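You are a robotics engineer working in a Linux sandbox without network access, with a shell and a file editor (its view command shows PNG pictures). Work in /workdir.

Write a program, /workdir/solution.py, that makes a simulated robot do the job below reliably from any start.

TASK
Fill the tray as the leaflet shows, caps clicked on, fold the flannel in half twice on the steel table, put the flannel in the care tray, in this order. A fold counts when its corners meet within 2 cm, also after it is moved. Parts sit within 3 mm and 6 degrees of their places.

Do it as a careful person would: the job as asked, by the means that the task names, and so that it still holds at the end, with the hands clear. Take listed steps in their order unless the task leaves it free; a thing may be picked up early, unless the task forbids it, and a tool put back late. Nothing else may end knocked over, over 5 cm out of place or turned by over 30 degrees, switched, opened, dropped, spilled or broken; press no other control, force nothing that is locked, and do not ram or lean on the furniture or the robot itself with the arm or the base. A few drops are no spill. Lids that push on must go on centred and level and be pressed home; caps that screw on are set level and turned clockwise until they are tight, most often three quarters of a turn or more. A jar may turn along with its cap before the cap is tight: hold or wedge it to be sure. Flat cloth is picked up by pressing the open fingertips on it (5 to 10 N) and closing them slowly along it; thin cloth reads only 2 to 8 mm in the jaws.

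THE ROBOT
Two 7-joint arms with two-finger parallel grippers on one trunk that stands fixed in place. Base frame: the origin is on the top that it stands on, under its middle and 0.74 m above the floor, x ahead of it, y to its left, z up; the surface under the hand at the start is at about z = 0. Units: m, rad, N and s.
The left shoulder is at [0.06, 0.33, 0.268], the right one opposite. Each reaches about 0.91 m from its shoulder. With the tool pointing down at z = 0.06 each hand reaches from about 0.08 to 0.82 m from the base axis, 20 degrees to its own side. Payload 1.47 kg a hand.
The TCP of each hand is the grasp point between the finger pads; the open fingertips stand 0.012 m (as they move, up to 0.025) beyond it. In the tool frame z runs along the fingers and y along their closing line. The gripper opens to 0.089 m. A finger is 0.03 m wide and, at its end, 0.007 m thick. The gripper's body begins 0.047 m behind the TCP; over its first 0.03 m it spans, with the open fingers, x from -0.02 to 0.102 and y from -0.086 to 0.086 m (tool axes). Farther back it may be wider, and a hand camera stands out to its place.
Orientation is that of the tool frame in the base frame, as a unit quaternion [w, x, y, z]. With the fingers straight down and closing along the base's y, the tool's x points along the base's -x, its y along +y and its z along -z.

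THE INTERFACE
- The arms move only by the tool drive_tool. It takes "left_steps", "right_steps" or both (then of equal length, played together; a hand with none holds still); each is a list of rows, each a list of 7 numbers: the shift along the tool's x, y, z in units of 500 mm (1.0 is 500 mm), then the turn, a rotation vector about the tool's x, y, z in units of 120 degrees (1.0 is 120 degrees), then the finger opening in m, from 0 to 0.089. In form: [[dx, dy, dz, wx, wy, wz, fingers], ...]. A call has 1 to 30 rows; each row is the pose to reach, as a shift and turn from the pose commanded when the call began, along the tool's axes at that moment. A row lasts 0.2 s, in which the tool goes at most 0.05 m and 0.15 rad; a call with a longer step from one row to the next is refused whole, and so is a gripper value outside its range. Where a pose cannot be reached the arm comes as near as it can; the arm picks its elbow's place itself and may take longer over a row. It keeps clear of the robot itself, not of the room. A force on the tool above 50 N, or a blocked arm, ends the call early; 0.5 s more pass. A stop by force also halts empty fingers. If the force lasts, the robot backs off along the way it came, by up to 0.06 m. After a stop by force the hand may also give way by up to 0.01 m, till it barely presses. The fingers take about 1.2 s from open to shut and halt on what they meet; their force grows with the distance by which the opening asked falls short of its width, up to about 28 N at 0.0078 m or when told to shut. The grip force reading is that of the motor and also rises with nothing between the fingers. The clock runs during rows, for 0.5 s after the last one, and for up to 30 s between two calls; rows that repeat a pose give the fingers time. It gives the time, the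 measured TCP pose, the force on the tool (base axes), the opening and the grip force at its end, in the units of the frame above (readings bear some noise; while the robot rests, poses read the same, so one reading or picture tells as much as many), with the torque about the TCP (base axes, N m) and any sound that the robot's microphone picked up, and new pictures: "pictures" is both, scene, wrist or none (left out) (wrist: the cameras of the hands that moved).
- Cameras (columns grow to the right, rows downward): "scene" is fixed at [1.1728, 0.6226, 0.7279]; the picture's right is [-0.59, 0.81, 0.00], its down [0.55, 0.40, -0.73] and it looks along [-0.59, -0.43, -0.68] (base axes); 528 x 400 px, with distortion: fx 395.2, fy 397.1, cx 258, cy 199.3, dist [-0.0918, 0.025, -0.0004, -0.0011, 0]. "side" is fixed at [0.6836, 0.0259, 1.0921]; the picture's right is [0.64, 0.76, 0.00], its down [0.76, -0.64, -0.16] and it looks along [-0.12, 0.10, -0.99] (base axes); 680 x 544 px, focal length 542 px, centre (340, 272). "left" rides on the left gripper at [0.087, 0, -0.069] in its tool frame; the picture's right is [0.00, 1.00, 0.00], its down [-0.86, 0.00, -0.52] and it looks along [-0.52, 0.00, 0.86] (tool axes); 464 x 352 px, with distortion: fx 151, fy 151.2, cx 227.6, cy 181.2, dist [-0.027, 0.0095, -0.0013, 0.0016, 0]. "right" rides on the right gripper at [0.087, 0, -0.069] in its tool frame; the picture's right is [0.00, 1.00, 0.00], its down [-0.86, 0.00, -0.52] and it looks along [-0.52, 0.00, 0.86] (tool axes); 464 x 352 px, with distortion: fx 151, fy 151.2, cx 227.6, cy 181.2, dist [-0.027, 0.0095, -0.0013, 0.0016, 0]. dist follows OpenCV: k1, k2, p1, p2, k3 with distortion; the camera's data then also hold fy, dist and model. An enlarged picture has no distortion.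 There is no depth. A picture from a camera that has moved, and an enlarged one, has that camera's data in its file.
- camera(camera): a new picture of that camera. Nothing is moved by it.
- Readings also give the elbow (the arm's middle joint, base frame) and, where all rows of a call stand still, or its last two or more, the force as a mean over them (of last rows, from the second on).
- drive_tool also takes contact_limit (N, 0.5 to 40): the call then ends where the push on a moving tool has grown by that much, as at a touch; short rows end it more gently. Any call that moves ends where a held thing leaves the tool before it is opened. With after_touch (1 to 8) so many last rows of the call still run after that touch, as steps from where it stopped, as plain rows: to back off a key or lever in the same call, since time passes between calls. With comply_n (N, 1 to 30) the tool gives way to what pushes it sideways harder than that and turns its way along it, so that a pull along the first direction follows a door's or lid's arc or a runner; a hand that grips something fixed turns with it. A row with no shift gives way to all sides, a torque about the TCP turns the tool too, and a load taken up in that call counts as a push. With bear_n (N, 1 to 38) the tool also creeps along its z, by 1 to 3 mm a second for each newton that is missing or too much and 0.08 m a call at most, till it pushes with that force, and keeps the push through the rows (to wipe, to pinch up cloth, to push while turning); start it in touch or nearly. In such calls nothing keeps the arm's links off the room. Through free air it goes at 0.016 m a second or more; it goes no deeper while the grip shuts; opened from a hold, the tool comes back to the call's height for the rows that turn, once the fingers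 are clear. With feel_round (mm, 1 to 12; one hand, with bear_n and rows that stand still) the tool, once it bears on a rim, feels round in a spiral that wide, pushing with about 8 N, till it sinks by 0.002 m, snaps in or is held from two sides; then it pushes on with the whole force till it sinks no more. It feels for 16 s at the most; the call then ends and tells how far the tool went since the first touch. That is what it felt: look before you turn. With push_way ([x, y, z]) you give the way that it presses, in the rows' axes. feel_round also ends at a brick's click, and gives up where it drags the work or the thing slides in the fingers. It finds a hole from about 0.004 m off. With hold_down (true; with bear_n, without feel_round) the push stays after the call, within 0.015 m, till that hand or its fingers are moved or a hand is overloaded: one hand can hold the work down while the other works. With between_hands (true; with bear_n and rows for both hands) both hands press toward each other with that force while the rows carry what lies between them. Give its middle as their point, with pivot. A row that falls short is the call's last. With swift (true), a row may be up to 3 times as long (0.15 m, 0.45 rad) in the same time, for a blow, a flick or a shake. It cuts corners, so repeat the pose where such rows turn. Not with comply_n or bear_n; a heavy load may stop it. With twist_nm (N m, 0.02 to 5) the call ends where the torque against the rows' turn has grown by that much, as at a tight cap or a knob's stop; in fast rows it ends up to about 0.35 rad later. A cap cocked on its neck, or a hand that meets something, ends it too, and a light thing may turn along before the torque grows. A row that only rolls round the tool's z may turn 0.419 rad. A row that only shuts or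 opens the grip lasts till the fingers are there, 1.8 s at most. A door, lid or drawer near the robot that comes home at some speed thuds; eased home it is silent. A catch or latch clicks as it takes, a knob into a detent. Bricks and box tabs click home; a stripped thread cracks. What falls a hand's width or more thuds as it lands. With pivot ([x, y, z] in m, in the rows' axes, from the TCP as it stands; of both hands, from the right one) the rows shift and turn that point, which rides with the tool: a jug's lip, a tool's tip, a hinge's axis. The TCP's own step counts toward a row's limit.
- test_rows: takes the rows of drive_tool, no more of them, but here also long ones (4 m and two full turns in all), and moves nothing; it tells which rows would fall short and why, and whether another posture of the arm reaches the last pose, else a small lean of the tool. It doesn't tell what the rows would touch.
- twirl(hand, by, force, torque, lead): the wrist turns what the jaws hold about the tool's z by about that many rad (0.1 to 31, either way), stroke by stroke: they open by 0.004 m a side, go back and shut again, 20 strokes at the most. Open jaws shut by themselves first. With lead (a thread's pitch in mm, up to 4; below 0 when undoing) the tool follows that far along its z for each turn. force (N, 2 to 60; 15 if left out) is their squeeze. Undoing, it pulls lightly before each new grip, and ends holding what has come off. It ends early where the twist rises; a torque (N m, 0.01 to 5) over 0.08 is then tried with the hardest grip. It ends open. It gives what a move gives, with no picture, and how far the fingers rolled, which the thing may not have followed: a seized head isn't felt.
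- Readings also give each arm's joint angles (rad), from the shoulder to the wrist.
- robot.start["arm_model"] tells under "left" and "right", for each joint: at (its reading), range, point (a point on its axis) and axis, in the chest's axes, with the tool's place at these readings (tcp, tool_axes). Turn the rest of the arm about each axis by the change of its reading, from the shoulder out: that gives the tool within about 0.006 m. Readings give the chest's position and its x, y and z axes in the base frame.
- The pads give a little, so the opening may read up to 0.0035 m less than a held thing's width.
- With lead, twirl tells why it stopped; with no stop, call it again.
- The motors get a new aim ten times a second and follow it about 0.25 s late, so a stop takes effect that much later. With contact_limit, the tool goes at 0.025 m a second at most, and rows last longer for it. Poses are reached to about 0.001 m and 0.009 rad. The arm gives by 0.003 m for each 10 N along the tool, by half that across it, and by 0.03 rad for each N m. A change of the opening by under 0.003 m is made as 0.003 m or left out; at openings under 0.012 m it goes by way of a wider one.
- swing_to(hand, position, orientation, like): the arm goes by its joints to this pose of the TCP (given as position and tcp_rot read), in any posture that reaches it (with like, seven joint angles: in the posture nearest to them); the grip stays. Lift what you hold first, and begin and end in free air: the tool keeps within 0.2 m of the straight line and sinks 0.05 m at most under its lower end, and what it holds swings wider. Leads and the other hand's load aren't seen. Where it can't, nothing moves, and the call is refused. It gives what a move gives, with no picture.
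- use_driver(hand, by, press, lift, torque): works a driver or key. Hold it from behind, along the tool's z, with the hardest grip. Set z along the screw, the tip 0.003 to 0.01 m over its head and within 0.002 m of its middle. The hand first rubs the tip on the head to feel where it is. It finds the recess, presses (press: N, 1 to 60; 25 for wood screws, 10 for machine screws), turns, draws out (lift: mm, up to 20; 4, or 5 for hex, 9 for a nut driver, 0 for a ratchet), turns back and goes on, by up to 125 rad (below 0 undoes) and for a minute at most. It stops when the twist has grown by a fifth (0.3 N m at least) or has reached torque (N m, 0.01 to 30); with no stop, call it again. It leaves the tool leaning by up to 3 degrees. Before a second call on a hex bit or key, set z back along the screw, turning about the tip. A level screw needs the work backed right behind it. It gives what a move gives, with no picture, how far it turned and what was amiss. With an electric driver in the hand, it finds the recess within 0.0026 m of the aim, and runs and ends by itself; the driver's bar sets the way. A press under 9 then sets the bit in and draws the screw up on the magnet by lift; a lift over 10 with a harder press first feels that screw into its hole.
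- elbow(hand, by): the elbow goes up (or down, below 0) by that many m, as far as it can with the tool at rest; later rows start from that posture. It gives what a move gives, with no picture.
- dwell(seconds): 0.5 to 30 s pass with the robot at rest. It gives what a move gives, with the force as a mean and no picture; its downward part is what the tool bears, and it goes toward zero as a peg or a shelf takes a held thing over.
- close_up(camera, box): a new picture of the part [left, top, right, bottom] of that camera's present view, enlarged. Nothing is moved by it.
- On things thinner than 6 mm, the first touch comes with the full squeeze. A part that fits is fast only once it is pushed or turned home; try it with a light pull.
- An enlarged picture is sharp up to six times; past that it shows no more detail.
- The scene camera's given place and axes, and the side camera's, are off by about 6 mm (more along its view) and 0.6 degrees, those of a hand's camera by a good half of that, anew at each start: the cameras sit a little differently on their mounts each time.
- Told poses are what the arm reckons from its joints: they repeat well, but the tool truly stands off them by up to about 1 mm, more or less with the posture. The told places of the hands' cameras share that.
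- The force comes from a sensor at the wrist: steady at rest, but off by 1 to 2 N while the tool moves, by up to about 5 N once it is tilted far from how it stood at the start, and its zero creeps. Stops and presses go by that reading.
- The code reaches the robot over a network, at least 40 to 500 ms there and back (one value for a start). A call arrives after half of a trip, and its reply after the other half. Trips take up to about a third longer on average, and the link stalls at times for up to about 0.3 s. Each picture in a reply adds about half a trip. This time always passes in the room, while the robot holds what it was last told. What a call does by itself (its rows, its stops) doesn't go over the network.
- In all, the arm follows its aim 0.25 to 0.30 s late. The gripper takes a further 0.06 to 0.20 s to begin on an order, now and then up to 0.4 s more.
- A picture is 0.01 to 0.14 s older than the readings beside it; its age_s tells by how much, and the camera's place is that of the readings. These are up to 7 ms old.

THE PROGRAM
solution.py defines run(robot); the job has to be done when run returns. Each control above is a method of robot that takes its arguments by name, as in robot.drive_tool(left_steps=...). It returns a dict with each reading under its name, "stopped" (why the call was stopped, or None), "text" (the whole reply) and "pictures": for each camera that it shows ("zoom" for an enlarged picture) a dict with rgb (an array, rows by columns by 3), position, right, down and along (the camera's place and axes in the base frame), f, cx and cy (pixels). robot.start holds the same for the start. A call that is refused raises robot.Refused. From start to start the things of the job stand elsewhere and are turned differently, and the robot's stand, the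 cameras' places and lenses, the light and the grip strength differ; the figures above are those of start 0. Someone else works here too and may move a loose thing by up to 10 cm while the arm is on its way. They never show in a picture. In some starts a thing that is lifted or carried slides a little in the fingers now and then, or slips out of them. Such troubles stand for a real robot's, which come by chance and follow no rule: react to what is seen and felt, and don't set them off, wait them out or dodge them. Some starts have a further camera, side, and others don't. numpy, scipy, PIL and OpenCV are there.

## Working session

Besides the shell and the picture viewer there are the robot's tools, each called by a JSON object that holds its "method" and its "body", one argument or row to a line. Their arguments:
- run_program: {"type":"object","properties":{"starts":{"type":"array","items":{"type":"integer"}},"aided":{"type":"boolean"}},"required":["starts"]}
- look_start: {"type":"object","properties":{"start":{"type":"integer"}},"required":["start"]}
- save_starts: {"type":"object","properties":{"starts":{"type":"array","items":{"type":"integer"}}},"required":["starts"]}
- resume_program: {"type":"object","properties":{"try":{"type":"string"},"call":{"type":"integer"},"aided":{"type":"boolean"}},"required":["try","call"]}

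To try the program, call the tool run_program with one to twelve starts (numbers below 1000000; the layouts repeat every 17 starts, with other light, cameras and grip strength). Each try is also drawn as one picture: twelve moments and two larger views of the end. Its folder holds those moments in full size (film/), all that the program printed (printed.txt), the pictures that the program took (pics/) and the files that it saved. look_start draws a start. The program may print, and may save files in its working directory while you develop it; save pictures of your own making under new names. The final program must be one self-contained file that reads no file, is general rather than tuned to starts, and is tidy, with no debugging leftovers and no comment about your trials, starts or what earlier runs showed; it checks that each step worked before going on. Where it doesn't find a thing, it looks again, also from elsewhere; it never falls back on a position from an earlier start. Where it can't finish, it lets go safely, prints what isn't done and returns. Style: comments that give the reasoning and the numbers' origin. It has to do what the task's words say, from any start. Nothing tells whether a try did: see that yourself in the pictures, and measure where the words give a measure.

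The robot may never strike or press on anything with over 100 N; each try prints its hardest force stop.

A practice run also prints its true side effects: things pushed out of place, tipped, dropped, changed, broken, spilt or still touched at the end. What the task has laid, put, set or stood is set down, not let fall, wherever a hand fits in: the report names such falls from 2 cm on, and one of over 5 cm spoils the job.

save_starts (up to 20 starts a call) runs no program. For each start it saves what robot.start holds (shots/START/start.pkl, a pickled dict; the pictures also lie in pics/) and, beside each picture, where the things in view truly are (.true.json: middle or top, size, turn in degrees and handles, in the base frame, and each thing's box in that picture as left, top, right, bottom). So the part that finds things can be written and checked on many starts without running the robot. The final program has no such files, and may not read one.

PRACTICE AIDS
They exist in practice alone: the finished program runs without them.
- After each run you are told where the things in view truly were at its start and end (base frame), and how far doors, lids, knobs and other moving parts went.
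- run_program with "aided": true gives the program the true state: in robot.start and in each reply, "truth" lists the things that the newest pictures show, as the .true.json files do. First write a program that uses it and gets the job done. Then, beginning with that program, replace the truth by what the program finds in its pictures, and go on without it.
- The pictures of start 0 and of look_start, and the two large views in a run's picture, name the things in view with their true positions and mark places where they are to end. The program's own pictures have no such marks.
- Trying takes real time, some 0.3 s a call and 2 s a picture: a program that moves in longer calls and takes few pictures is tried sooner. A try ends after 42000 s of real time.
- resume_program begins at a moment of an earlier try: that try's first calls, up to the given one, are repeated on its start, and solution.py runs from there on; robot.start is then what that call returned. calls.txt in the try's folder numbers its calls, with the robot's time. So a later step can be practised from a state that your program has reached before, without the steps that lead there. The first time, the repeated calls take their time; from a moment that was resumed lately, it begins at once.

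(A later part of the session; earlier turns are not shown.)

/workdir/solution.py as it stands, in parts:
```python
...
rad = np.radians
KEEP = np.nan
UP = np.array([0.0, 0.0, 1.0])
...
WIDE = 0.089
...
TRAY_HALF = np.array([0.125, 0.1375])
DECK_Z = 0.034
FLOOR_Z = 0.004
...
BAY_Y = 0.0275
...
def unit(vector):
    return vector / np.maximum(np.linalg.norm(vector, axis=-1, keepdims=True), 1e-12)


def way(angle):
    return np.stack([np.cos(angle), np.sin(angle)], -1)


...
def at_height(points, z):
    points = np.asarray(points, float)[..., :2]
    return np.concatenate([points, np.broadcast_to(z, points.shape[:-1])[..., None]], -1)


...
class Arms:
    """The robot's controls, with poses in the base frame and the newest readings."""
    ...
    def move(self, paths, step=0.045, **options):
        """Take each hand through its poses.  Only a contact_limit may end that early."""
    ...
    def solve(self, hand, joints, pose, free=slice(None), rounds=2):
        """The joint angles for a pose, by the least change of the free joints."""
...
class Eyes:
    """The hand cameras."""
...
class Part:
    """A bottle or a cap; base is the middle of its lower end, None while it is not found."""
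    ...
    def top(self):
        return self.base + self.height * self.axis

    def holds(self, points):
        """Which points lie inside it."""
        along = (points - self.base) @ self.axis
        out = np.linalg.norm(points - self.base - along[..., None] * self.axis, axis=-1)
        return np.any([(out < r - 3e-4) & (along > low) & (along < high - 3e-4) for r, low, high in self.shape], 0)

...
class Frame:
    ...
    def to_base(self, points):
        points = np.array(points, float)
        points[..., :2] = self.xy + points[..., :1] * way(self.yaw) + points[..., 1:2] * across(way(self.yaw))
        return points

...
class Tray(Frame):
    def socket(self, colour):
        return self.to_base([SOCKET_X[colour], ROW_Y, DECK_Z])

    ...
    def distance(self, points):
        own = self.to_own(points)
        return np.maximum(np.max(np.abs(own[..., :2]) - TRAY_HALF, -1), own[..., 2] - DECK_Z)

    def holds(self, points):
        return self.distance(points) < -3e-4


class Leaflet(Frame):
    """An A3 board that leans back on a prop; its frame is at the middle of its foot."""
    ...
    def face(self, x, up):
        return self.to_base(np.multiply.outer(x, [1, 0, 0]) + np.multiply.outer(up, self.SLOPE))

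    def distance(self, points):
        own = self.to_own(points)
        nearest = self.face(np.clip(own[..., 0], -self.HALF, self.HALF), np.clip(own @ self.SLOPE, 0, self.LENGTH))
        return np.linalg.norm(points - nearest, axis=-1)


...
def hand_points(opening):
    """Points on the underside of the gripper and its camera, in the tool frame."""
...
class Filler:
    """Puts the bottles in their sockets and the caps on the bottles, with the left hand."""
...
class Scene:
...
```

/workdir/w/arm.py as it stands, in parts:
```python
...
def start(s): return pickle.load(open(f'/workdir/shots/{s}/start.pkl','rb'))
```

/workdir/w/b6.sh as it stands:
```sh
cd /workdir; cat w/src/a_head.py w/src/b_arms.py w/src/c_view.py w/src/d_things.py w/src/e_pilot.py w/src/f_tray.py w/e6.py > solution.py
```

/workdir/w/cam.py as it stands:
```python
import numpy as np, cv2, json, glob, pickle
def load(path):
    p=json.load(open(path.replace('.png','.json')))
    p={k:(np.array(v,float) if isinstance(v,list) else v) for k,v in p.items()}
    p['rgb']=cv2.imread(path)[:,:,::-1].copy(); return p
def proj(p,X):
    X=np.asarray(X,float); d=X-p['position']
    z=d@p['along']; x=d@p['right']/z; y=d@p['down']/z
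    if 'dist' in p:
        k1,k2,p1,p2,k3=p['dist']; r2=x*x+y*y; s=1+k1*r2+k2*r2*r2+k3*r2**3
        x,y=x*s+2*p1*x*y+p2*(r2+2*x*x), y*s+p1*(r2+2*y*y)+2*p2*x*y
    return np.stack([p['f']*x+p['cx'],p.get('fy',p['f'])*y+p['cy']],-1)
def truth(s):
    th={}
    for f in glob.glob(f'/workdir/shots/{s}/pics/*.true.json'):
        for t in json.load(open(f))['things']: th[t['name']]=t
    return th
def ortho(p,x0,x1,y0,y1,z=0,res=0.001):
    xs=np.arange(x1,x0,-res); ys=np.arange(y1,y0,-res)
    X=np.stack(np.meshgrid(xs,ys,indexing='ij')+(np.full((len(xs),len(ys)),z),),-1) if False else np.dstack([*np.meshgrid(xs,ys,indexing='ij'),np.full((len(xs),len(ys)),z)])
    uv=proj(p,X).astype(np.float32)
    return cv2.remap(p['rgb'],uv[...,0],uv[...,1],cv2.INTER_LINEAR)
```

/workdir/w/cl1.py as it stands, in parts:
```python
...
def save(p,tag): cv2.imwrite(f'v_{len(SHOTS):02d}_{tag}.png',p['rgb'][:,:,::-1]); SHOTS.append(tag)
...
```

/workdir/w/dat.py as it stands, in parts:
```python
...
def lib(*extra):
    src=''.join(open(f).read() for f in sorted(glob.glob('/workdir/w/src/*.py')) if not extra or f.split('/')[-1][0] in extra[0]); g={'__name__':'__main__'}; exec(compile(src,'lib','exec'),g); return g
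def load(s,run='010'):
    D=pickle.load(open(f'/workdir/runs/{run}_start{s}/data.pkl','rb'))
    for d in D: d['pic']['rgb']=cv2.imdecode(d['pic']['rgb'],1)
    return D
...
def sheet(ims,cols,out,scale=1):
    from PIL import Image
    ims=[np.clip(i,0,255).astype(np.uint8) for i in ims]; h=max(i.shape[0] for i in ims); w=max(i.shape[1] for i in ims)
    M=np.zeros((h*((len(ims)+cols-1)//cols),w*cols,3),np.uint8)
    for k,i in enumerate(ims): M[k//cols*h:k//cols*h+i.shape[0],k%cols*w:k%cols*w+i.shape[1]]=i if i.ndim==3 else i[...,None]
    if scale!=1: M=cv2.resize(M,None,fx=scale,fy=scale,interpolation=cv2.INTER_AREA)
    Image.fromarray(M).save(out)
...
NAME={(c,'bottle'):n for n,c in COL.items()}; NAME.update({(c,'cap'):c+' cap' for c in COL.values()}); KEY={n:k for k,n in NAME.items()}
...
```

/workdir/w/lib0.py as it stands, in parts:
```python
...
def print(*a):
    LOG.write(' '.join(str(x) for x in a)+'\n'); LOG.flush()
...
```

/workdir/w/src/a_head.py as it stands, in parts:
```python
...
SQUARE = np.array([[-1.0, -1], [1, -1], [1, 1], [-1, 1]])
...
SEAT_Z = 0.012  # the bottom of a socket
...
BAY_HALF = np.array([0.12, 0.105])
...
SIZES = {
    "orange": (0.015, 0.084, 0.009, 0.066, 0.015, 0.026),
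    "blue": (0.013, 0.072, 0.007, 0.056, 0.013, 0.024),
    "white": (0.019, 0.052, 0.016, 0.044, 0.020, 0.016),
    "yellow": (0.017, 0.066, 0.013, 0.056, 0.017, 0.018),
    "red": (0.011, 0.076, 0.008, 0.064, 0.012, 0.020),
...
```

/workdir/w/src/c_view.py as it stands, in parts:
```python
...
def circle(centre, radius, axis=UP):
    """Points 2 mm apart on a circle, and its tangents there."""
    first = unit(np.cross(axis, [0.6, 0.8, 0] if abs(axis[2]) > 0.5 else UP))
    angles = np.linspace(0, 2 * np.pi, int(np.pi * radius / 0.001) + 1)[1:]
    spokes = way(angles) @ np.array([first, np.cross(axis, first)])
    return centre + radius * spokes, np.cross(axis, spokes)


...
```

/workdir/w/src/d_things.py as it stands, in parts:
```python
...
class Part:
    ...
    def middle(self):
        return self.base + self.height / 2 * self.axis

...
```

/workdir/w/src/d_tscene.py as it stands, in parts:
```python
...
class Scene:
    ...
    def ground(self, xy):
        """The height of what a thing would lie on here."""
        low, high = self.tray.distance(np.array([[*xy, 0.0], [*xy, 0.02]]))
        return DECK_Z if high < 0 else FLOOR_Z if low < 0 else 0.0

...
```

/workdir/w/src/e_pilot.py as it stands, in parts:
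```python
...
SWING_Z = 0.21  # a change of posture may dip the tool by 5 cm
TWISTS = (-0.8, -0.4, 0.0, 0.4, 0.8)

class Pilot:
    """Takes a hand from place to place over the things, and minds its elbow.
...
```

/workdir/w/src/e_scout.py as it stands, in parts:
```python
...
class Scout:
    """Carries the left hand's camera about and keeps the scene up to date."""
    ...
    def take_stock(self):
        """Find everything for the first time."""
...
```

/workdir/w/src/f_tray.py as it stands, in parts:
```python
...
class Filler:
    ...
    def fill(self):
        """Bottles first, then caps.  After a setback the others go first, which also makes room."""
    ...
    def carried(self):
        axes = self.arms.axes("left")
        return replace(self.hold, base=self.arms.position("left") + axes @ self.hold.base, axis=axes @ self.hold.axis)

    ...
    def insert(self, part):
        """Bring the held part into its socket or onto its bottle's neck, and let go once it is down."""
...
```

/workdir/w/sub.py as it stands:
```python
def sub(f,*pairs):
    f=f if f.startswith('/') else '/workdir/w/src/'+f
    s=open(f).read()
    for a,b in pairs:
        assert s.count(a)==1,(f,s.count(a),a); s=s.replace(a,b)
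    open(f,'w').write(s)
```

View /workdir/w/m1.png

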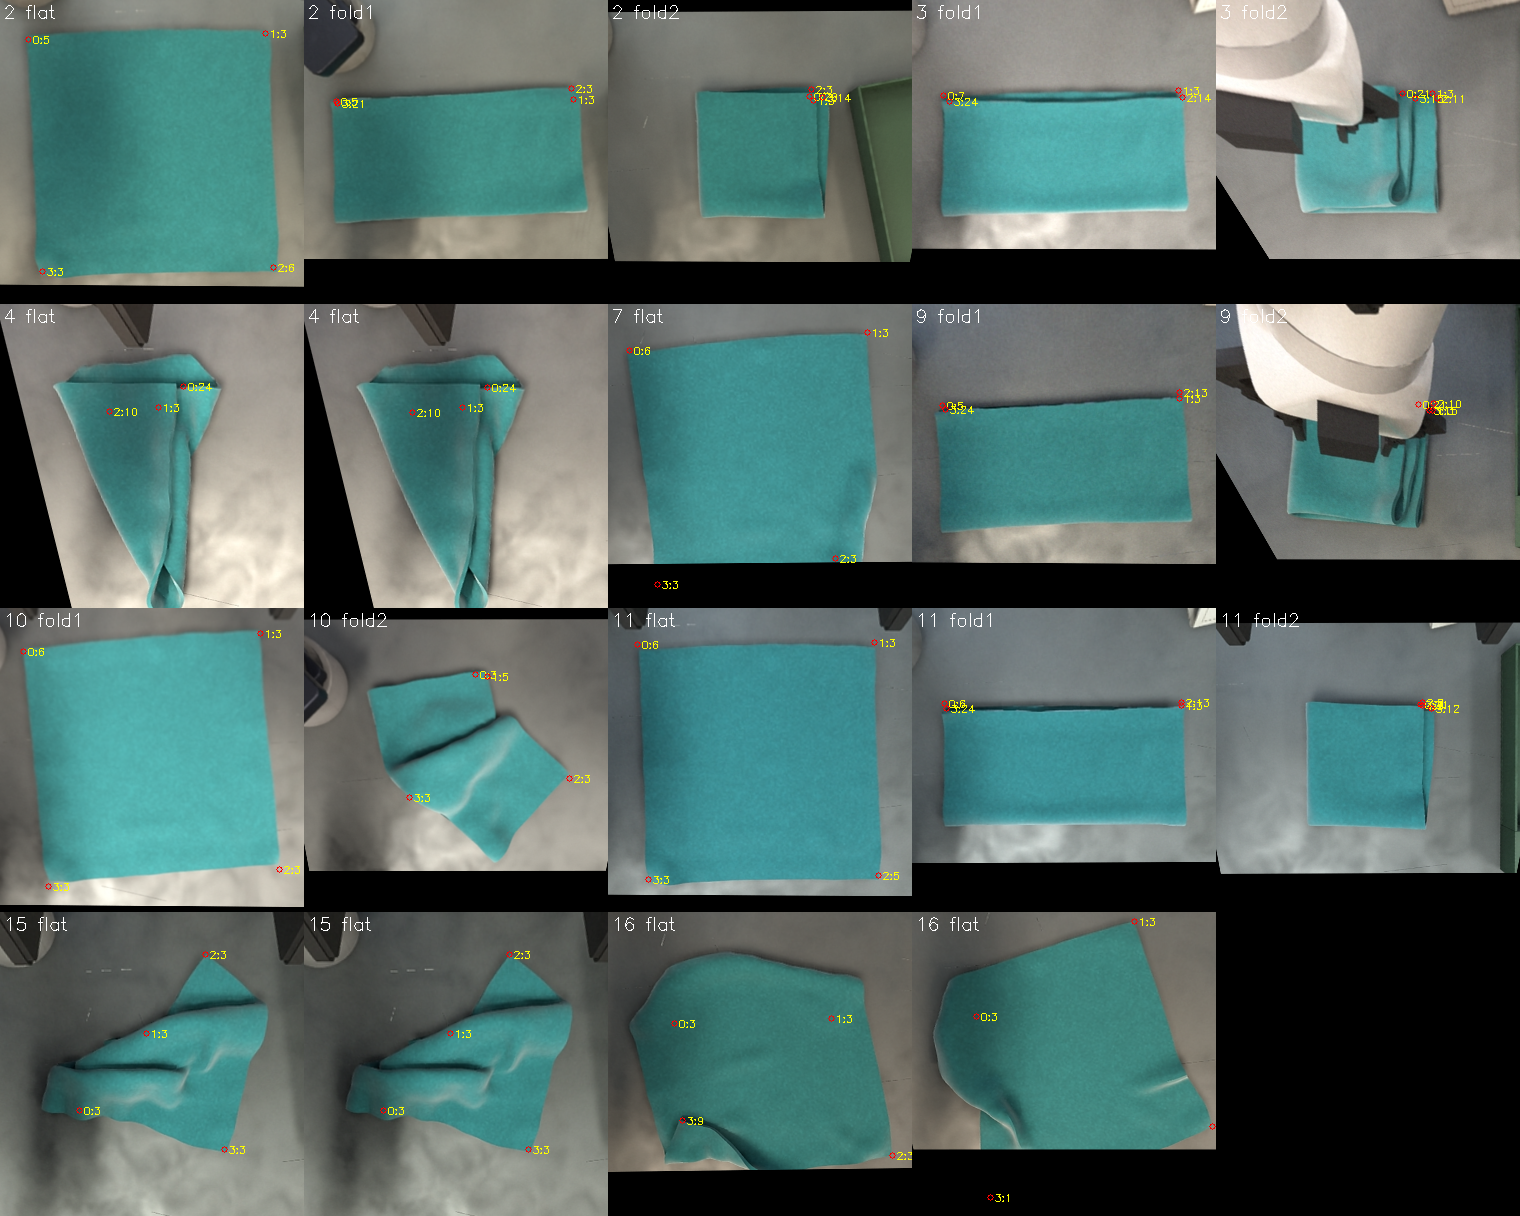

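```bash
cd /workdir; python3 -c "
from PIL import Image
import glob
fs=['runs/008_start2/v_04_taut.png','runs/008_start2/v_03_hang.png','shots/2/pics/000_scene.png']+sorted(glob.glob('runs/008_start2/film/*'))[3:6]
M=Image.new('RGB',(1590,800))
for k,f in enumerate(fs):
    i=Image.open(f); print(f,i.size); i.thumbnail((530,400)); M.paste(i,(k%3*530,k//3*400))
M.save('w/m1.png')"; cat runs/008_start2/log.txt | grep "hang\|taut"; python3 -c "
import json
for t in json.load(open('/workdir/shots/2/pics/000_scene.true.json')): print(t if 'flannel' in t['name'] or 'table' in t['name'] else t['name'])"
```

```text
runs/008_start2/v_04_taut.png (528, 399)
runs/008_start2/v_03_hang.png (528, 399)
shots/2/pics/000_scene.png (528, 400)
runs/008_start2/film/03_27s.png (640, 400)
runs/008_start2/film/04_44s.png (640, 400)
runs/008_start2/film/05_51s.png (640, 400)
hang t 51 uvz [[12, -108, 104], [278, -2, 85], [283, -64, 362], [52, -66, 344]] 0.24 0.362 w 0.0028 0.0063 sw 36
STOP stopped in row 4 (left hand): the force on the tool changed by as much as was asked; the commanded pose now lies on the row's line, as far along as the tool got
taut t 54 uvz [[20, -8, 103], [289, 63, 90], [291, -15, 363], [42, -17, 345]] 0.26 0.363 w 0.0028 0.0063 sw 43Traceback (most recent call last):
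  File "<string>", line 3, in <module>
    for t in json.load(open('/workdir/shots/2/pics/000_scene.true.json')): print(t if 'flannel' in t['name'] or 'table' in t['name'] else t['name'])
                                                                                                   ~^^^^^^^^
TypeError: string indices must be integers, not 'str'
```

View /workdir/w/m1.png

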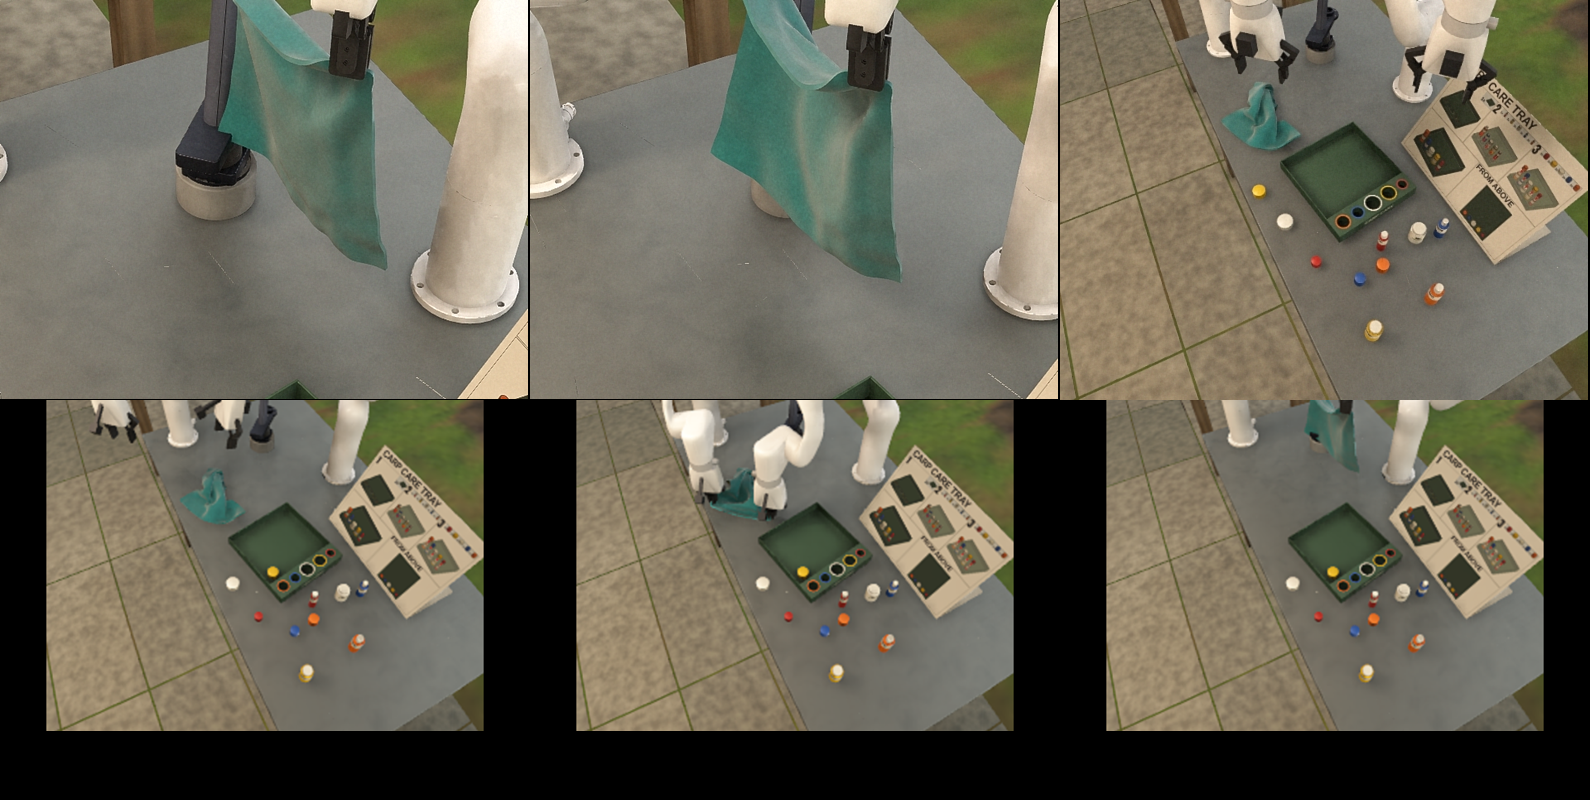

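```bash
cd /workdir; cat > w/h3.py <<'E'
from dat import *
from cam import proj
ims=[]
def draw(p,k=1):
    im=cv2.resize(p['rgb'],None,fx=k,fy=k,interpolation=cv2.INTER_CUBIC)
    for z in (0,.1,.2,.3,.4,.5):
        X=np.array([0,0,z])
        if (X-p['position'])@p['along']>.03: q=(k*proj(p,X)).astype(int); cv2.circle(im,tuple(q),3,(255,0,0),-1)
    a=np.linspace(0,6.28,30); 
    for q in (k*proj(p,np.c_[.05*np.cos(a),.05*np.sin(a),0*a])).astype(int): cv2.circle(im,tuple(q),1,(255,255,0),-1)
    return im
S=pickle.load(open('/workdir/shots/0/start.pkl','rb'))
for c in ('side','scene','left','right'): ims.append(draw(S['pictures'][c]))
for s in (102,104):
    D=load(s); ims.append(draw([d for d in D if d['tag'].startswith('whole')][0]['pic']))
sheet(ims,3,'/workdir/w/m1.png',.8)
E
cd w; python3 h3.py
```

```text
(no output)
```

View /workdir/w/m1.png

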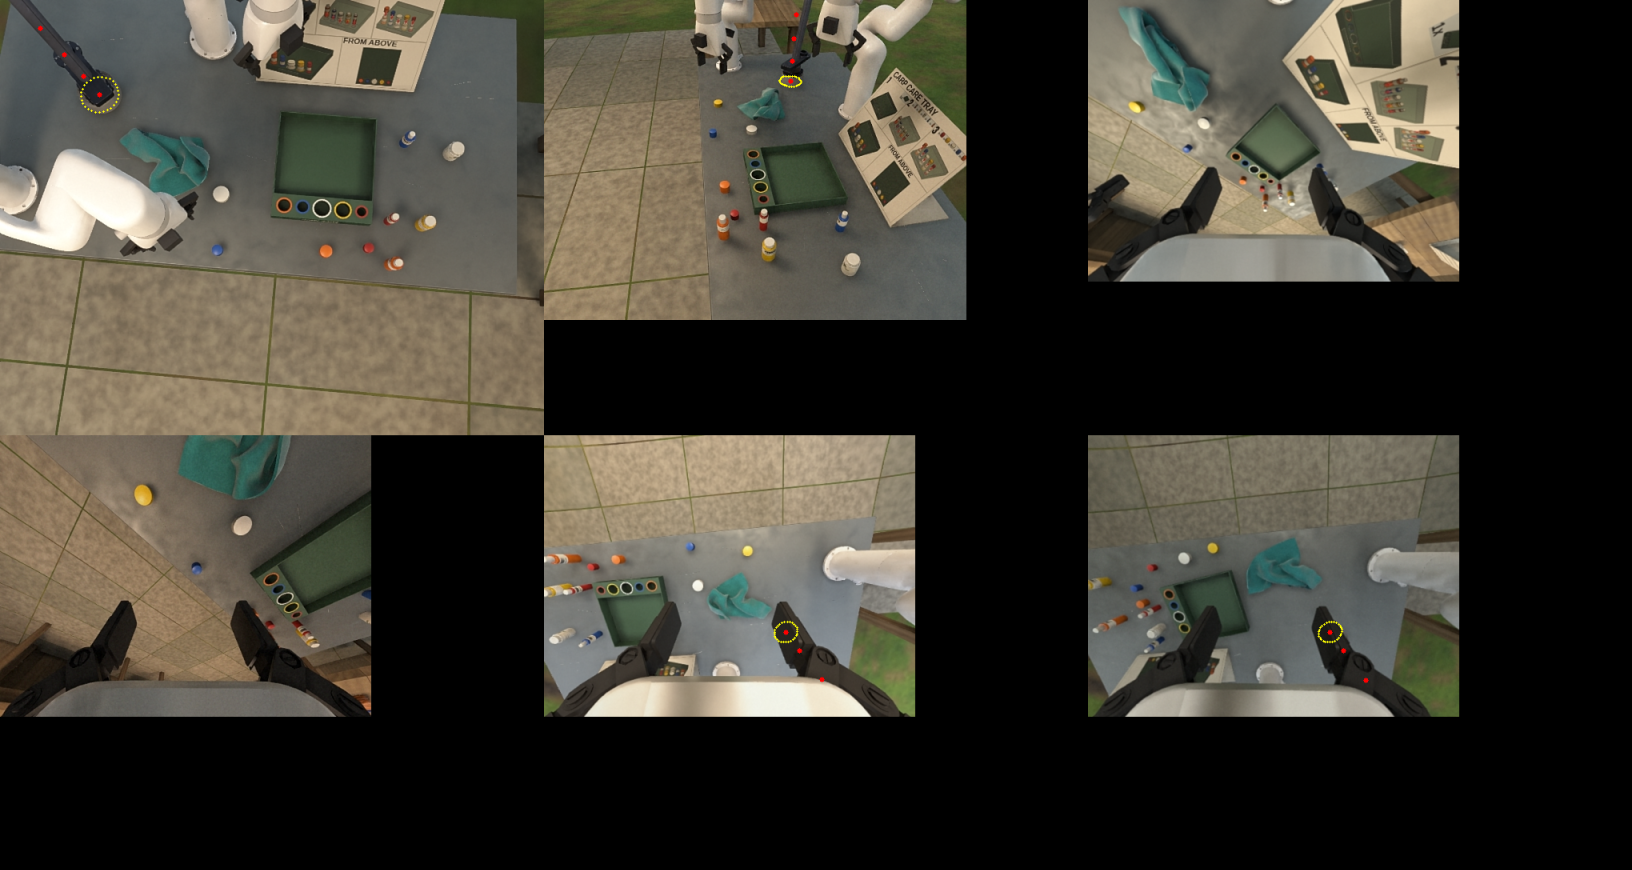

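```bash
cd /workdir
cat > w/src/z_run.py <<'E'


# ---------------------------------------------------------------- the job


def run(robot):
    arms, scene = Arms(robot), Scene()
    eyes, pilot = Eyes(arms), Pilot(arms, scene)
    scout = Scout(arms, eyes, scene, pilot)
    filler = Filler(arms, eyes, scene, pilot, scout)
    try:
        arms.move({"left": [[KEEP, KEEP, SURVEY_Z + 0.02, KEEP, KEEP, KEEP, WIDE]],
                   "right": [[KEEP, KEEP, PARK[2], KEEP, KEEP, KEEP, KEEP]]})
        arms.move({"right": [PARK]})
        scout.take_stock()
        filler.fill()
    except (Trouble, robot.Refused) as trouble:
        print(f"Stopped: {trouble}")
E
python3 - <<'E'
import sys; sys.path.insert(0,'w')
from sub import sub
sub('e_pilot.py',("TWISTS = (","PARK = [0.25, -0.42, 0.3, rad(60), 0, 0, 0.06]  # the right hand, out of the way and out of the pictures\nTWISTS = ("))
E
cat > w/build.py <<'E'
import sys,glob
src=''.join(open(f).read() for f in sorted(glob.glob('/workdir/w/src/*.py')))
for d in sys.argv[1:]: src+='\n\n'+open(f'/workdir/w/{d}.py').read()
open('/workdir/solution.py','w').write(src); compile(src,'s','exec'); print(len(src.splitlines()),'lines')
E
cat > w/fake.py <<'E'
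"offline tray world: kinematics, crude contact, painter renderer"
import sys,pickle,os,time; sys.path.insert(0,'/workdir/w'); import numpy as np, cv2
from scipy.spatial.transform import Rotation as Rot
from cam import truth,proj
from dat import lib,NAME
G=lib(); globals().update({k:G[k] for k in 'Part Tray Leaflet Scene UP SIZES SQUARE TRAY_HALF BAY_HALF BAY_Y DECK_Z SEAT_Z FLOOR_Z at_height circle replace hand_points tip_length unit way'.split()})
RGB=dict(red=(170,35,30),orange=(230,110,30),yellow=(220,185,40),blue=(35,75,180),white=(225,222,215))
class Fake:
    class Refused(Exception): pass
    def __init__(s,k,seed=0,pdrop=0):
        s.start=pickle.load(open(f'/workdir/shots/{k}/start.pkl','rb')); T=truth(k); s.now=dict(s.start); s.rng=np.random.default_rng(seed); s.pdrop=pdrop; s.n=0
        s.w=Scene(); s.w.tray=Tray(np.array(T['care tray']['centre'][:2]),np.radians(T['care tray']['yaw'])); L=T['leaflet']; y=np.radians(L['yaw'])
        s.w.leaflet=Leaflet(np.array(L['centre'][:2])-.0965*way(y+np.pi/2),y); s.edge=np.array(T['steel table']['top'][:2])@way(np.radians(135))-.375
        s.parts={}
        for (c,kd),n in NAME.items():
            p=np.array(T[n]['centre'][:2]) if n in T else np.array([.8,.1]); s.parts[f'{c} {kd}']=Part(c,kd,at_height(p,0))
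        s.heap=np.array(T['flannel']['own_corners'])[[0,1,2,3]]; s.held=None; s.snapped=set(); s.mount=s.rng.normal(0,.003,3); s.moved=False; s.drops=0; s.warned=0
    def fk(s,h,q):
        m=s.start['arm_model'][h]; R=np.eye(3); t=np.array([0,0,.268]); P=[];A=[]
        for p,a,d in zip(np.array(m['point']),np.array(m['axis']),np.asarray(q)-m['at']):
            P.append(R@p+t); A.append(R@a); Q=cv2.Rodrigues(a/np.linalg.norm(a)*d)[0]; t=t+R@(p-Q@p); R=R@Q
        return R@m['tcp']+t, R@np.array(m['tool_axes']).T, np.array(P), np.array(A)
    def R(s,h): return Rot.from_quat(np.roll(s.now[h+'_tcp_rot'],-1)).as_matrix()
    def floor(s,p):
        seat=s.w.seat(p); off=np.linalg.norm((p.base-seat.base)[:2])
        if p.upright and off<.0013: return seat.base[2]
        if p.upright and off<.012: return DECK_Z if p.kind=='bottle' else SEAT_Z+SIZES[p.colour][1]
        return s.w.ground(p.middle[:2])
    def low(s,p): return min(p.base[2],p.top[2])-p.radius*np.sqrt(max(0,1-p.axis[2]**2))*(not p.upright)
    def settle(s,n,axis=None):
        p=s.parts[n]; a=p.axis if axis is None else axis; a=UP*np.sign(a[2]) if abs(a[2])>.9 else unit(a*[1,1,0]); f=s.floor(p)
        if axis is None and s.low(p)-f>.02: print('   FALL',n,round(s.low(p)-f,3))
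        xy=s.w.seat(p).base[:2] if f==s.w.seat(p).base[2] else p.middle[:2]
        s.parts[n]=replace(p,axis=a,base=at_height(xy,f+(p.height/2 if a[2] else p.radius))-p.height/2*a); s.held=None
    def place(s,p,R):
        if s.held: n,b,a=s.held; s.parts[n]=replace(s.parts[n],base=p+R@b,axis=R@a)
    def touch(s,p,R,w):
        if s.held and s.low(s.parts[s.held[0]])<s.floor(s.parts[s.held[0]]): return 'held'
        H=p+hand_points(w)@R.T
        if H[:,2].min()<-.0005: return 'table'
        if s.w.tray.distance(H).min()<-.002: return 'tray'
        for n,q in s.parts.items():
            if (not s.held or n!=s.held[0]) and np.linalg.norm(q.middle-p)<.2 and q.distance(H).min()<-.0015 and (q.holds(H).any() or q.kind=='cap'): return n
    def drive_tool(s,**kw):
        stop=None; heard=''
        for h in('left','right'):
            rows=kw.get(h+'_steps')
            if not rows: continue
            assert len(rows)<=30; p0=np.array(s.now[h+'_position']); R0=s.R(h); q=np.array(s.now[h+'_joint angles']); pp,Rp=p0,R0; w=s.now[h+'_width']; n=len(rows)
            for r in rows:
                r=np.array(r); p=p0+R0@r[:3]*.5; R=R0@Rot.from_rotvec(r[3:6]*np.radians(120)).as_matrix(); assert np.linalg.norm(p-pp)<.0501 and Rot.from_matrix(R@Rp.T).magnitude()<.151 and 0<=r[6]<=.089,(r,p-pp)
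                if h=='left':
                    if s.held and r[6]>w+.002: s.settle(s.held[0])
                    if not s.held and r[6]<w:
                        for nm,t in s.parts.items():
                            c=(np.linspace(t.base,t.top,15)-p)@R; k=(abs(c[:,0])<.017)&(abs(c[:,1])<w/2)&(c[:,2]<.025+(t.radius if not t.upright else 0))&(c[:,2]>-.01)
                            if k.any() and r[6]<2*t.radius<w: s.held=(nm,(t.base-p)@R*[1,0,1]+s.rng.normal(0,.0007,3)*[1,0,1],unit(t.axis@R*[1,0,1]))
                    w=2*s.parts[s.held[0]].radius-.001 if s.held else r[6]
                    if 'feel_round' in kw and s.held:
                        t=s.parts[s.held[0]]; d=(s.w.seat(t).base-t.base)*[1,1,0]; print('   feel',d*1000)
                        if np.linalg.norm(d)<.005: p=p0=p+d
                    for f in np.linspace(0,1,int(np.linalg.norm(p-pp)/.0005)+2)[1:] if 'contact_limit' in kw else [1]:
                        x=pp+f*(p-pp); s.place(x,R); t=s.touch(x,R,w)
                        if t and 'contact_limit' in kw and (p-pp)[2]<0:
                            stop='touch'; p=x
                            if 'cap' in t and kw['contact_limit']>25 and t not in s.snapped: heard='snap'; s.snapped.add(t)
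                            elif t!='held' and 'cap' not in t: print('   touched',t)
                            break
                        elif t and (p-pp)[2]<=0 and np.linalg.norm(p-pp)>1e-4: print('   BUMP',t,round(s.now['t']))
                    if s.held and p[2]>.14 and s.rng.random()<s.pdrop and s.drops<3:
                        nm=s.held[0]; t=s.parts[nm]; s.drops+=1
                        for _ in range(99):
                            xy=t.middle[:2]+s.rng.normal(0,.03+_*.002,2); ring=circle(at_height(xy,.02),t.height/2+.003 if t.kind=='bottle' else t.radius+.004)[0]
                            if s.w.tray.distance(ring).min()>0 and xy@way(np.radians(135))>s.edge+.04 and s.w.leaflet.distance(ring).min()>.02 and min(o.distance(ring).min() for m,o in s.parts.items() if m!=nm)>0: break
                        s.parts[nm]=replace(t,base=at_height(xy,.1)); a=at_height(way(s.rng.uniform(0,7)),0) if t.kind=='bottle' or s.rng.random()<.4 else UP*s.rng.choice([-1,1])
                        s.settle(nm,a); heard='thud'; w=r[6]; print('   DROP',nm,s.parts[nm].middle.round(3),a.round(1))
                else: w=r[6]
                pp,Rp=p,R
                for _ in range(2):
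                    x,Rc,P,A=s.fk(h,q); J=np.vstack([np.cross(A,x-P).T,A.T]); q=q+J.T@np.linalg.solve(J@J.T+1e-4*np.eye(6),np.r_[p-x,Rot.from_matrix(R@Rc.T).as_rotvec()])
                if (np.abs(q[[0,1,2,4,6]])>[3.05,2.03,3.05,3.05,3.05]).any() or q[3]<.1 or q[5]<.1 or P[3][2]<.14: 
                    if s.now['t']>s.warned: print('   LIMIT',h,q.round(1),round(s.now['t'])); s.warned=s.now['t']+5
                if stop: break
            s.now.update({h+'_position':p.tolist(),h+'_tcp_rot':np.roll(Rot.from_matrix(R).as_quat(),1).tolist(),h+'_width':w,h+'_joint angles':q.tolist()})
        s.now['t']+=.2*n+.7; s.now['stopped']=stop; return dict(s.now,heard=heard)
    def swing_to(s,hand,position,orientation,like): s.now[hand+'_joint angles']=like; s.now['t']+=2; s.now['stopped']=None; return dict(s.now)
    def pic(s,h):
        R=s.R(h); c=dict(s.start['pictures'][h]); c.update(position=s.now[h+'_position']+R@np.array([.087,0,-.069]),right=R[:,1],down=R@np.array([-.8557,0,-.5174]),along=R@np.array([-.5174,0,.8557])); return c
    def render(s,c):
        t=dict(c,position=c['position']+s.R('left')@s.mount); eye=t['position']; im=np.zeros((704,928,3),np.uint8); im[:]=(130,115,90); tr=s.w.tray
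        def poly(P,col,hull=False):
            P=np.array(P)
            if not hull: P=np.concatenate([np.linspace(a,b,40) for a,b in zip(P,np.roll(P,-1,0))])
            z=(P-eye)@t['along']; P=P+np.maximum(.25*np.linalg.norm(P-eye,axis=1)-z,0)[:,None]*t['along']; uv=(np.clip(proj(t,P)*2+.5,-2e4,2e4)*16).astype(np.int32)
            cv2.fillPoly(im,[cv2.convexHull(uv) if hull else uv],tuple(map(float,col)),cv2.LINE_8,4)
        poly(G['Frame'](s.edge*way(np.radians(135)),np.radians(45)).to_base([[-.3,0,0],[1.1,0,0],[1.1,.75,0],[-.3,.75,0]]),(110,112,115))
        poly(s.heap,(45,135,130),True); poly(s.w.leaflet.face(SQUARE[:,0]*.21,(SQUARE[:,1]>0)*.297),(215,200,175))
        box=lambda h,y,z:tr.to_base(at_height(SQUARE*h+[0,y],z)); poly(np.r_[box(TRAY_HALF,0,0),box(TRAY_HALF,0,DECK_Z)],(30,45,28),True); poly(box(TRAY_HALF,0,DECK_Z),(75,100,65)); poly(box(BAY_HALF,BAY_Y,DECK_Z),(45,65,40))
        for cl,z in SIZES.items(): poly(circle(tr.socket(cl),z[0]+.0041)[0],RGB[cl],True); poly(circle(tr.socket(cl),z[0]+.0008)[0],(20,28,18),True)
        segs=[]
        for p in s.parts.values():
            rims=p.rims.copy(); rims[0,0]=p.radius
            if p.upright and p.kind=='bottle' and np.linalg.norm((p.base-s.w.seat(p).base)[:2])<.003: rims[:,1]=np.maximum(rims[:,1],DECK_Z-p.base[2])
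            L=[]
            for i,((r0,z0),(r1,z1)) in enumerate(zip(rims,rims[1:])):
                white=p.kind=='bottle' and (z0>=SIZES[p.colour][3]-.0004 or (i==1 and p.colour!='white')); col=np.array(RGB['white' if white else p.colour])*(.72 if abs(r0-r1)<.0005 else 1)
                L.append((np.r_[circle(p.base+z0*p.axis,r0,p.axis)[0],circle(p.base+z1*p.axis,r1,p.axis)[0]],col,(z0+z1)/2))
            e=(eye-p.base)@p.axis; L.sort(key=lambda l:-abs(l[2]-e))
            if e>p.height: L.append((circle(p.top,rims[-1,0],p.axis)[0],RGB[p.colour] if p.kind=='cap' else (190,190,185),0))
            if e<0: L.append((circle(p.base,p.radius,p.axis)[0],RGB[p.colour],0)); L+=[(circle(p.base,p.rims[0,0],p.axis)[0],np.array(RGB[p.colour])*.45,0)]*(p.kind=='cap')
            segs.append((np.linalg.norm(p.middle-eye),L))
        for _,L in sorted(segs,key=lambda x:-x[0]):
            for P,col,_ in L: poly(P,col,True)
        im=cv2.GaussianBlur(cv2.resize(im,(464,352),interpolation=cv2.INTER_AREA).astype(np.float32),(0,0),.7)+s.rng.normal(0,2,(352,464,3)); s.n+=1; s.now['t']+=.3
        c['rgb']=np.clip(im,0,255).astype(np.uint8); s.last=c['rgb']; return c
    def camera(s,camera): return dict(text='',pictures={camera:s.render(s.pic(camera))})
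    def close_up(s,camera,box):
        c=s.pic(camera); k=464/(box[2]-box[0]); c.pop('dist'); c.pop('fy'); c.update(f=c['f']*k,cx=(c['cx']-box[0])*k,cy=(c['cy']-box[1])*k); return dict(text='',pictures={'zoom':s.render(c)})
if __name__=='__main__':
    r=Fake(int(sys.argv[1]),int(sys.argv[2]),float(sys.argv[3])); t=time.time(); G['run'](r); cv2.imwrite('/workdir/w/m2.png',r.last[...,::-1])
    print('END',sys.argv[1:],'robot s',round(r.now['t']),'pics',r.n,'real',round(time.time()-t),'off',[n for n,p in r.parts.items() if np.linalg.norm(p.base-r.w.seat(p).base)>.002],'snapped',len(r.snapped))
E
cat w/cam.py; cd w; timeout 500 python3 fake.py 2 0 0 2>&1 | tail -30
```

```text
import numpy as np, cv2, json, glob, pickle
def load(path):
    p=json.load(open(path.replace('.png','.json')))
    p={k:(np.array(v,float) if isinstance(v,list) else v) for k,v in p.items()}
    p['rgb']=cv2.imread(path)[:,:,::-1].copy(); return p
def proj(p,X):
    X=np.asarray(X,float); d=X-p['position']
    z=d@p['along']; x=d@p['right']/z; y=d@p['down']/z
    if 'dist' in p:
        k1,k2,p1,p2,k3=p['dist']; r2=x*x+y*y; s=1+k1*r2+k2*r2*r2+k3*r2**3
        x,y=x*s+2*p1*x*y+p2*(r2+2*x*x), y*s+p1*(r2+2*y*y)+2*p2*x*y
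    return np.stack([p['f']*x+p['cx'],p.get('fy',p['f'])*y+p['cy']],-1)
def truth(s):
    th={}
    for f in glob.glob(f'/workdir/shots/{s}/pics/*.true.json'):
        for t in json.load(open(f))['things']: th[t['name']]=t
    return th
def ortho(p,x0,x1,y0,y1,z=0,res=0.001):
    xs=np.arange(x1,x0,-res); ys=np.arange(y1,y0,-res)
    X=np.stack(np.meshgrid(xs,ys,indexing='ij')+(np.full((len(xs),len(ys)),z),),-1) if False else np.dstack([*np.meshgrid(xs,ys,indexing='ij'),np.full((len(xs),len(ys)),z)])
    uv=proj(p,X).astype(np.float32)
    return cv2.remap(p['rgb'],uv[...,0],uv[...,1],cv2.INTER_LINEAR)
   feel [ 5.63 -7.77 -0.  ]
   feel [ 5.63 -7.77 -0.  ]
   feel [ 5.63 -7.77 -0.  ]
   feel [ 5.46 -7.3  -0.  ]
   feel [ 5.46 -7.3  -0.  ]
   feel [ 5.46 -7.3  -0.  ]
   feel [ 5.46 -7.3  -0.  ]
   feel [ 5.46 -7.3  -0.  ]
   feel [ 5.5  -7.41 -0.  ]
   feel [ 5.5  -7.41 -0.  ]
   feel [ 5.5  -7.41 -0.  ]
   feel [ 5.5  -7.41 -0.  ]
   feel [ 5.5  -7.41 -0.  ]
   feel [ 5.78 -7.65 -0.  ]
   feel [ 5.78 -7.65 -0.  ]
   feel [ 5.78 -7.65 -0.  ]
   feel [ 5.78 -7.65 -0.  ]
   feel [ 5.78 -7.65 -0.  ]
Setback with the yellow bottle: it does not go in
   feel [ 1.8  -0.65 -0.  ]
   feel [ 0.  0. -0.]
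   feel [ 0.  0. -0.]
   feel [ 0.  0. -0.]
   feel [ 0.  0. -0.]
   feel [ 1.46 -0.31 -0.  ]
   feel [ 0.  0. -0.]
   feel [ 0.  0. -0.]
   feel [ 0.  0. -0.]
   feel [ 0.  0. -0.]
END ['2', '0', '0'] robot s 366 pics 83 real 29 off ['yellow bottle'] snapped 5
```

```bash
cd /workdir/w; python3 - <<'E'
from sub import sub
sub('/workdir/w/fake.py',("if __name__=='__main__':\n","""def trace(r):
    F=G['Filler']; ch=F.check_hold
    def check(s,*a):
        h0=s.carried(); v=ch(s,*a); h=s.carried(); t=r.parts[str(h)]; r.ims.append(r.last)
        print(round(r.now['t']),h,'before',(h0.base-t.base)*1e3,'after',(h.base-t.base)*1e3,np.degrees(h.axis-t.axis),'tray',(s.scene.tray.socket(h.colour)-r.w.tray.socket(h.colour))[:2]*1e3); return v
    F.check_hold=check; r.ims=[]
if __name__=='__main__':
"""),("t=time.time(); G['run'](r);","t=time.time(); len(sys.argv)>4 and trace(r); G['run'](r); len(sys.argv)>4 and __import__('dat').sheet(r.ims[:12],4,'/workdir/w/m1.png',.8);"))
E
timeout 500 python3 fake.py 2 0 0 t 2>&1 | head -24
```

```text
55 red bottle before [-0.1   0.81 -0.73] after [ 0.01 -0.06  0.33] [ 0.03 -0.28 -0.  ] tray [ 0.01 -0.01]
61 red bottle before [ 0.01 -0.06  0.33] after [ 0.03 -0.25  0.58] [ 0.05 -0.37 -0.  ] tray [0.01 0.25]
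78 yellow bottle before [-0.41  0.31  0.35] after [-7.35  5.91  2.79] [ 7.82 -5.95 -0.85] tray [ 0.01 -0.01]
86 yellow bottle before [ 5.78 -7.88  1.13] after [ 4.4  -5.69  0.55] [-4.68  6.06  0.81] tray [ 0.03 -0.04]
   feel [ 5.63 -7.77 -0.  ]
   feel [ 5.63 -7.77 -0.  ]
   feel [ 5.63 -7.77 -0.  ]
   feel [ 5.63 -7.77 -0.  ]
   feel [ 5.63 -7.77 -0.  ]
96 yellow bottle before [ 4.4  -5.69  0.55] after [ 4.24 -5.47  0.76] [-4.55  5.88  0.8 ] tray [ 0.19 -0.08]
101 yellow bottle before [ 4.21 -5.45  1.05] after [ 4.17 -5.5   1.27] [-4.57  5.91  0.49] tray [ 0.19 -0.08]
   feel [ 5.46 -7.3  -0.  ]
   feel [ 5.46 -7.3  -0.  ]
   feel [ 5.46 -7.3  -0.  ]
   feel [ 5.46 -7.3  -0.  ]
   feel [ 5.46 -7.3  -0.  ]
112 yellow bottle before [ 4.17 -5.5   1.27] after [ 4.21 -5.45  0.02] [-4.57  5.91  0.49] tray [ 0.3  -0.15]
114 yellow bottle before [ 4.21 -5.45  0.02] after [ 4.34 -5.61  1.06] [-4.7   6.08  0.49] tray [ 0.3  -0.15]
   feel [ 5.5  -7.41 -0.  ]
   feel [ 5.5  -7.41 -0.  ]
   feel [ 5.5  -7.41 -0.  ]
   feel [ 5.5  -7.41 -0.  ]
   feel [ 5.5  -7.41 -0.  ]
125 yellow bottle before [ 4.34 -5.61  1.06] after [ 4.33 -5.59 -0.1 ] [-4.7   6.08  0.49] tray [ 0.23 -0.15]
```

```bash
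cd /workdir/w; timeout 500 python3 fake.py 2 0 0 t >/dev/null 2>&1; echo done
```

```text
done
```

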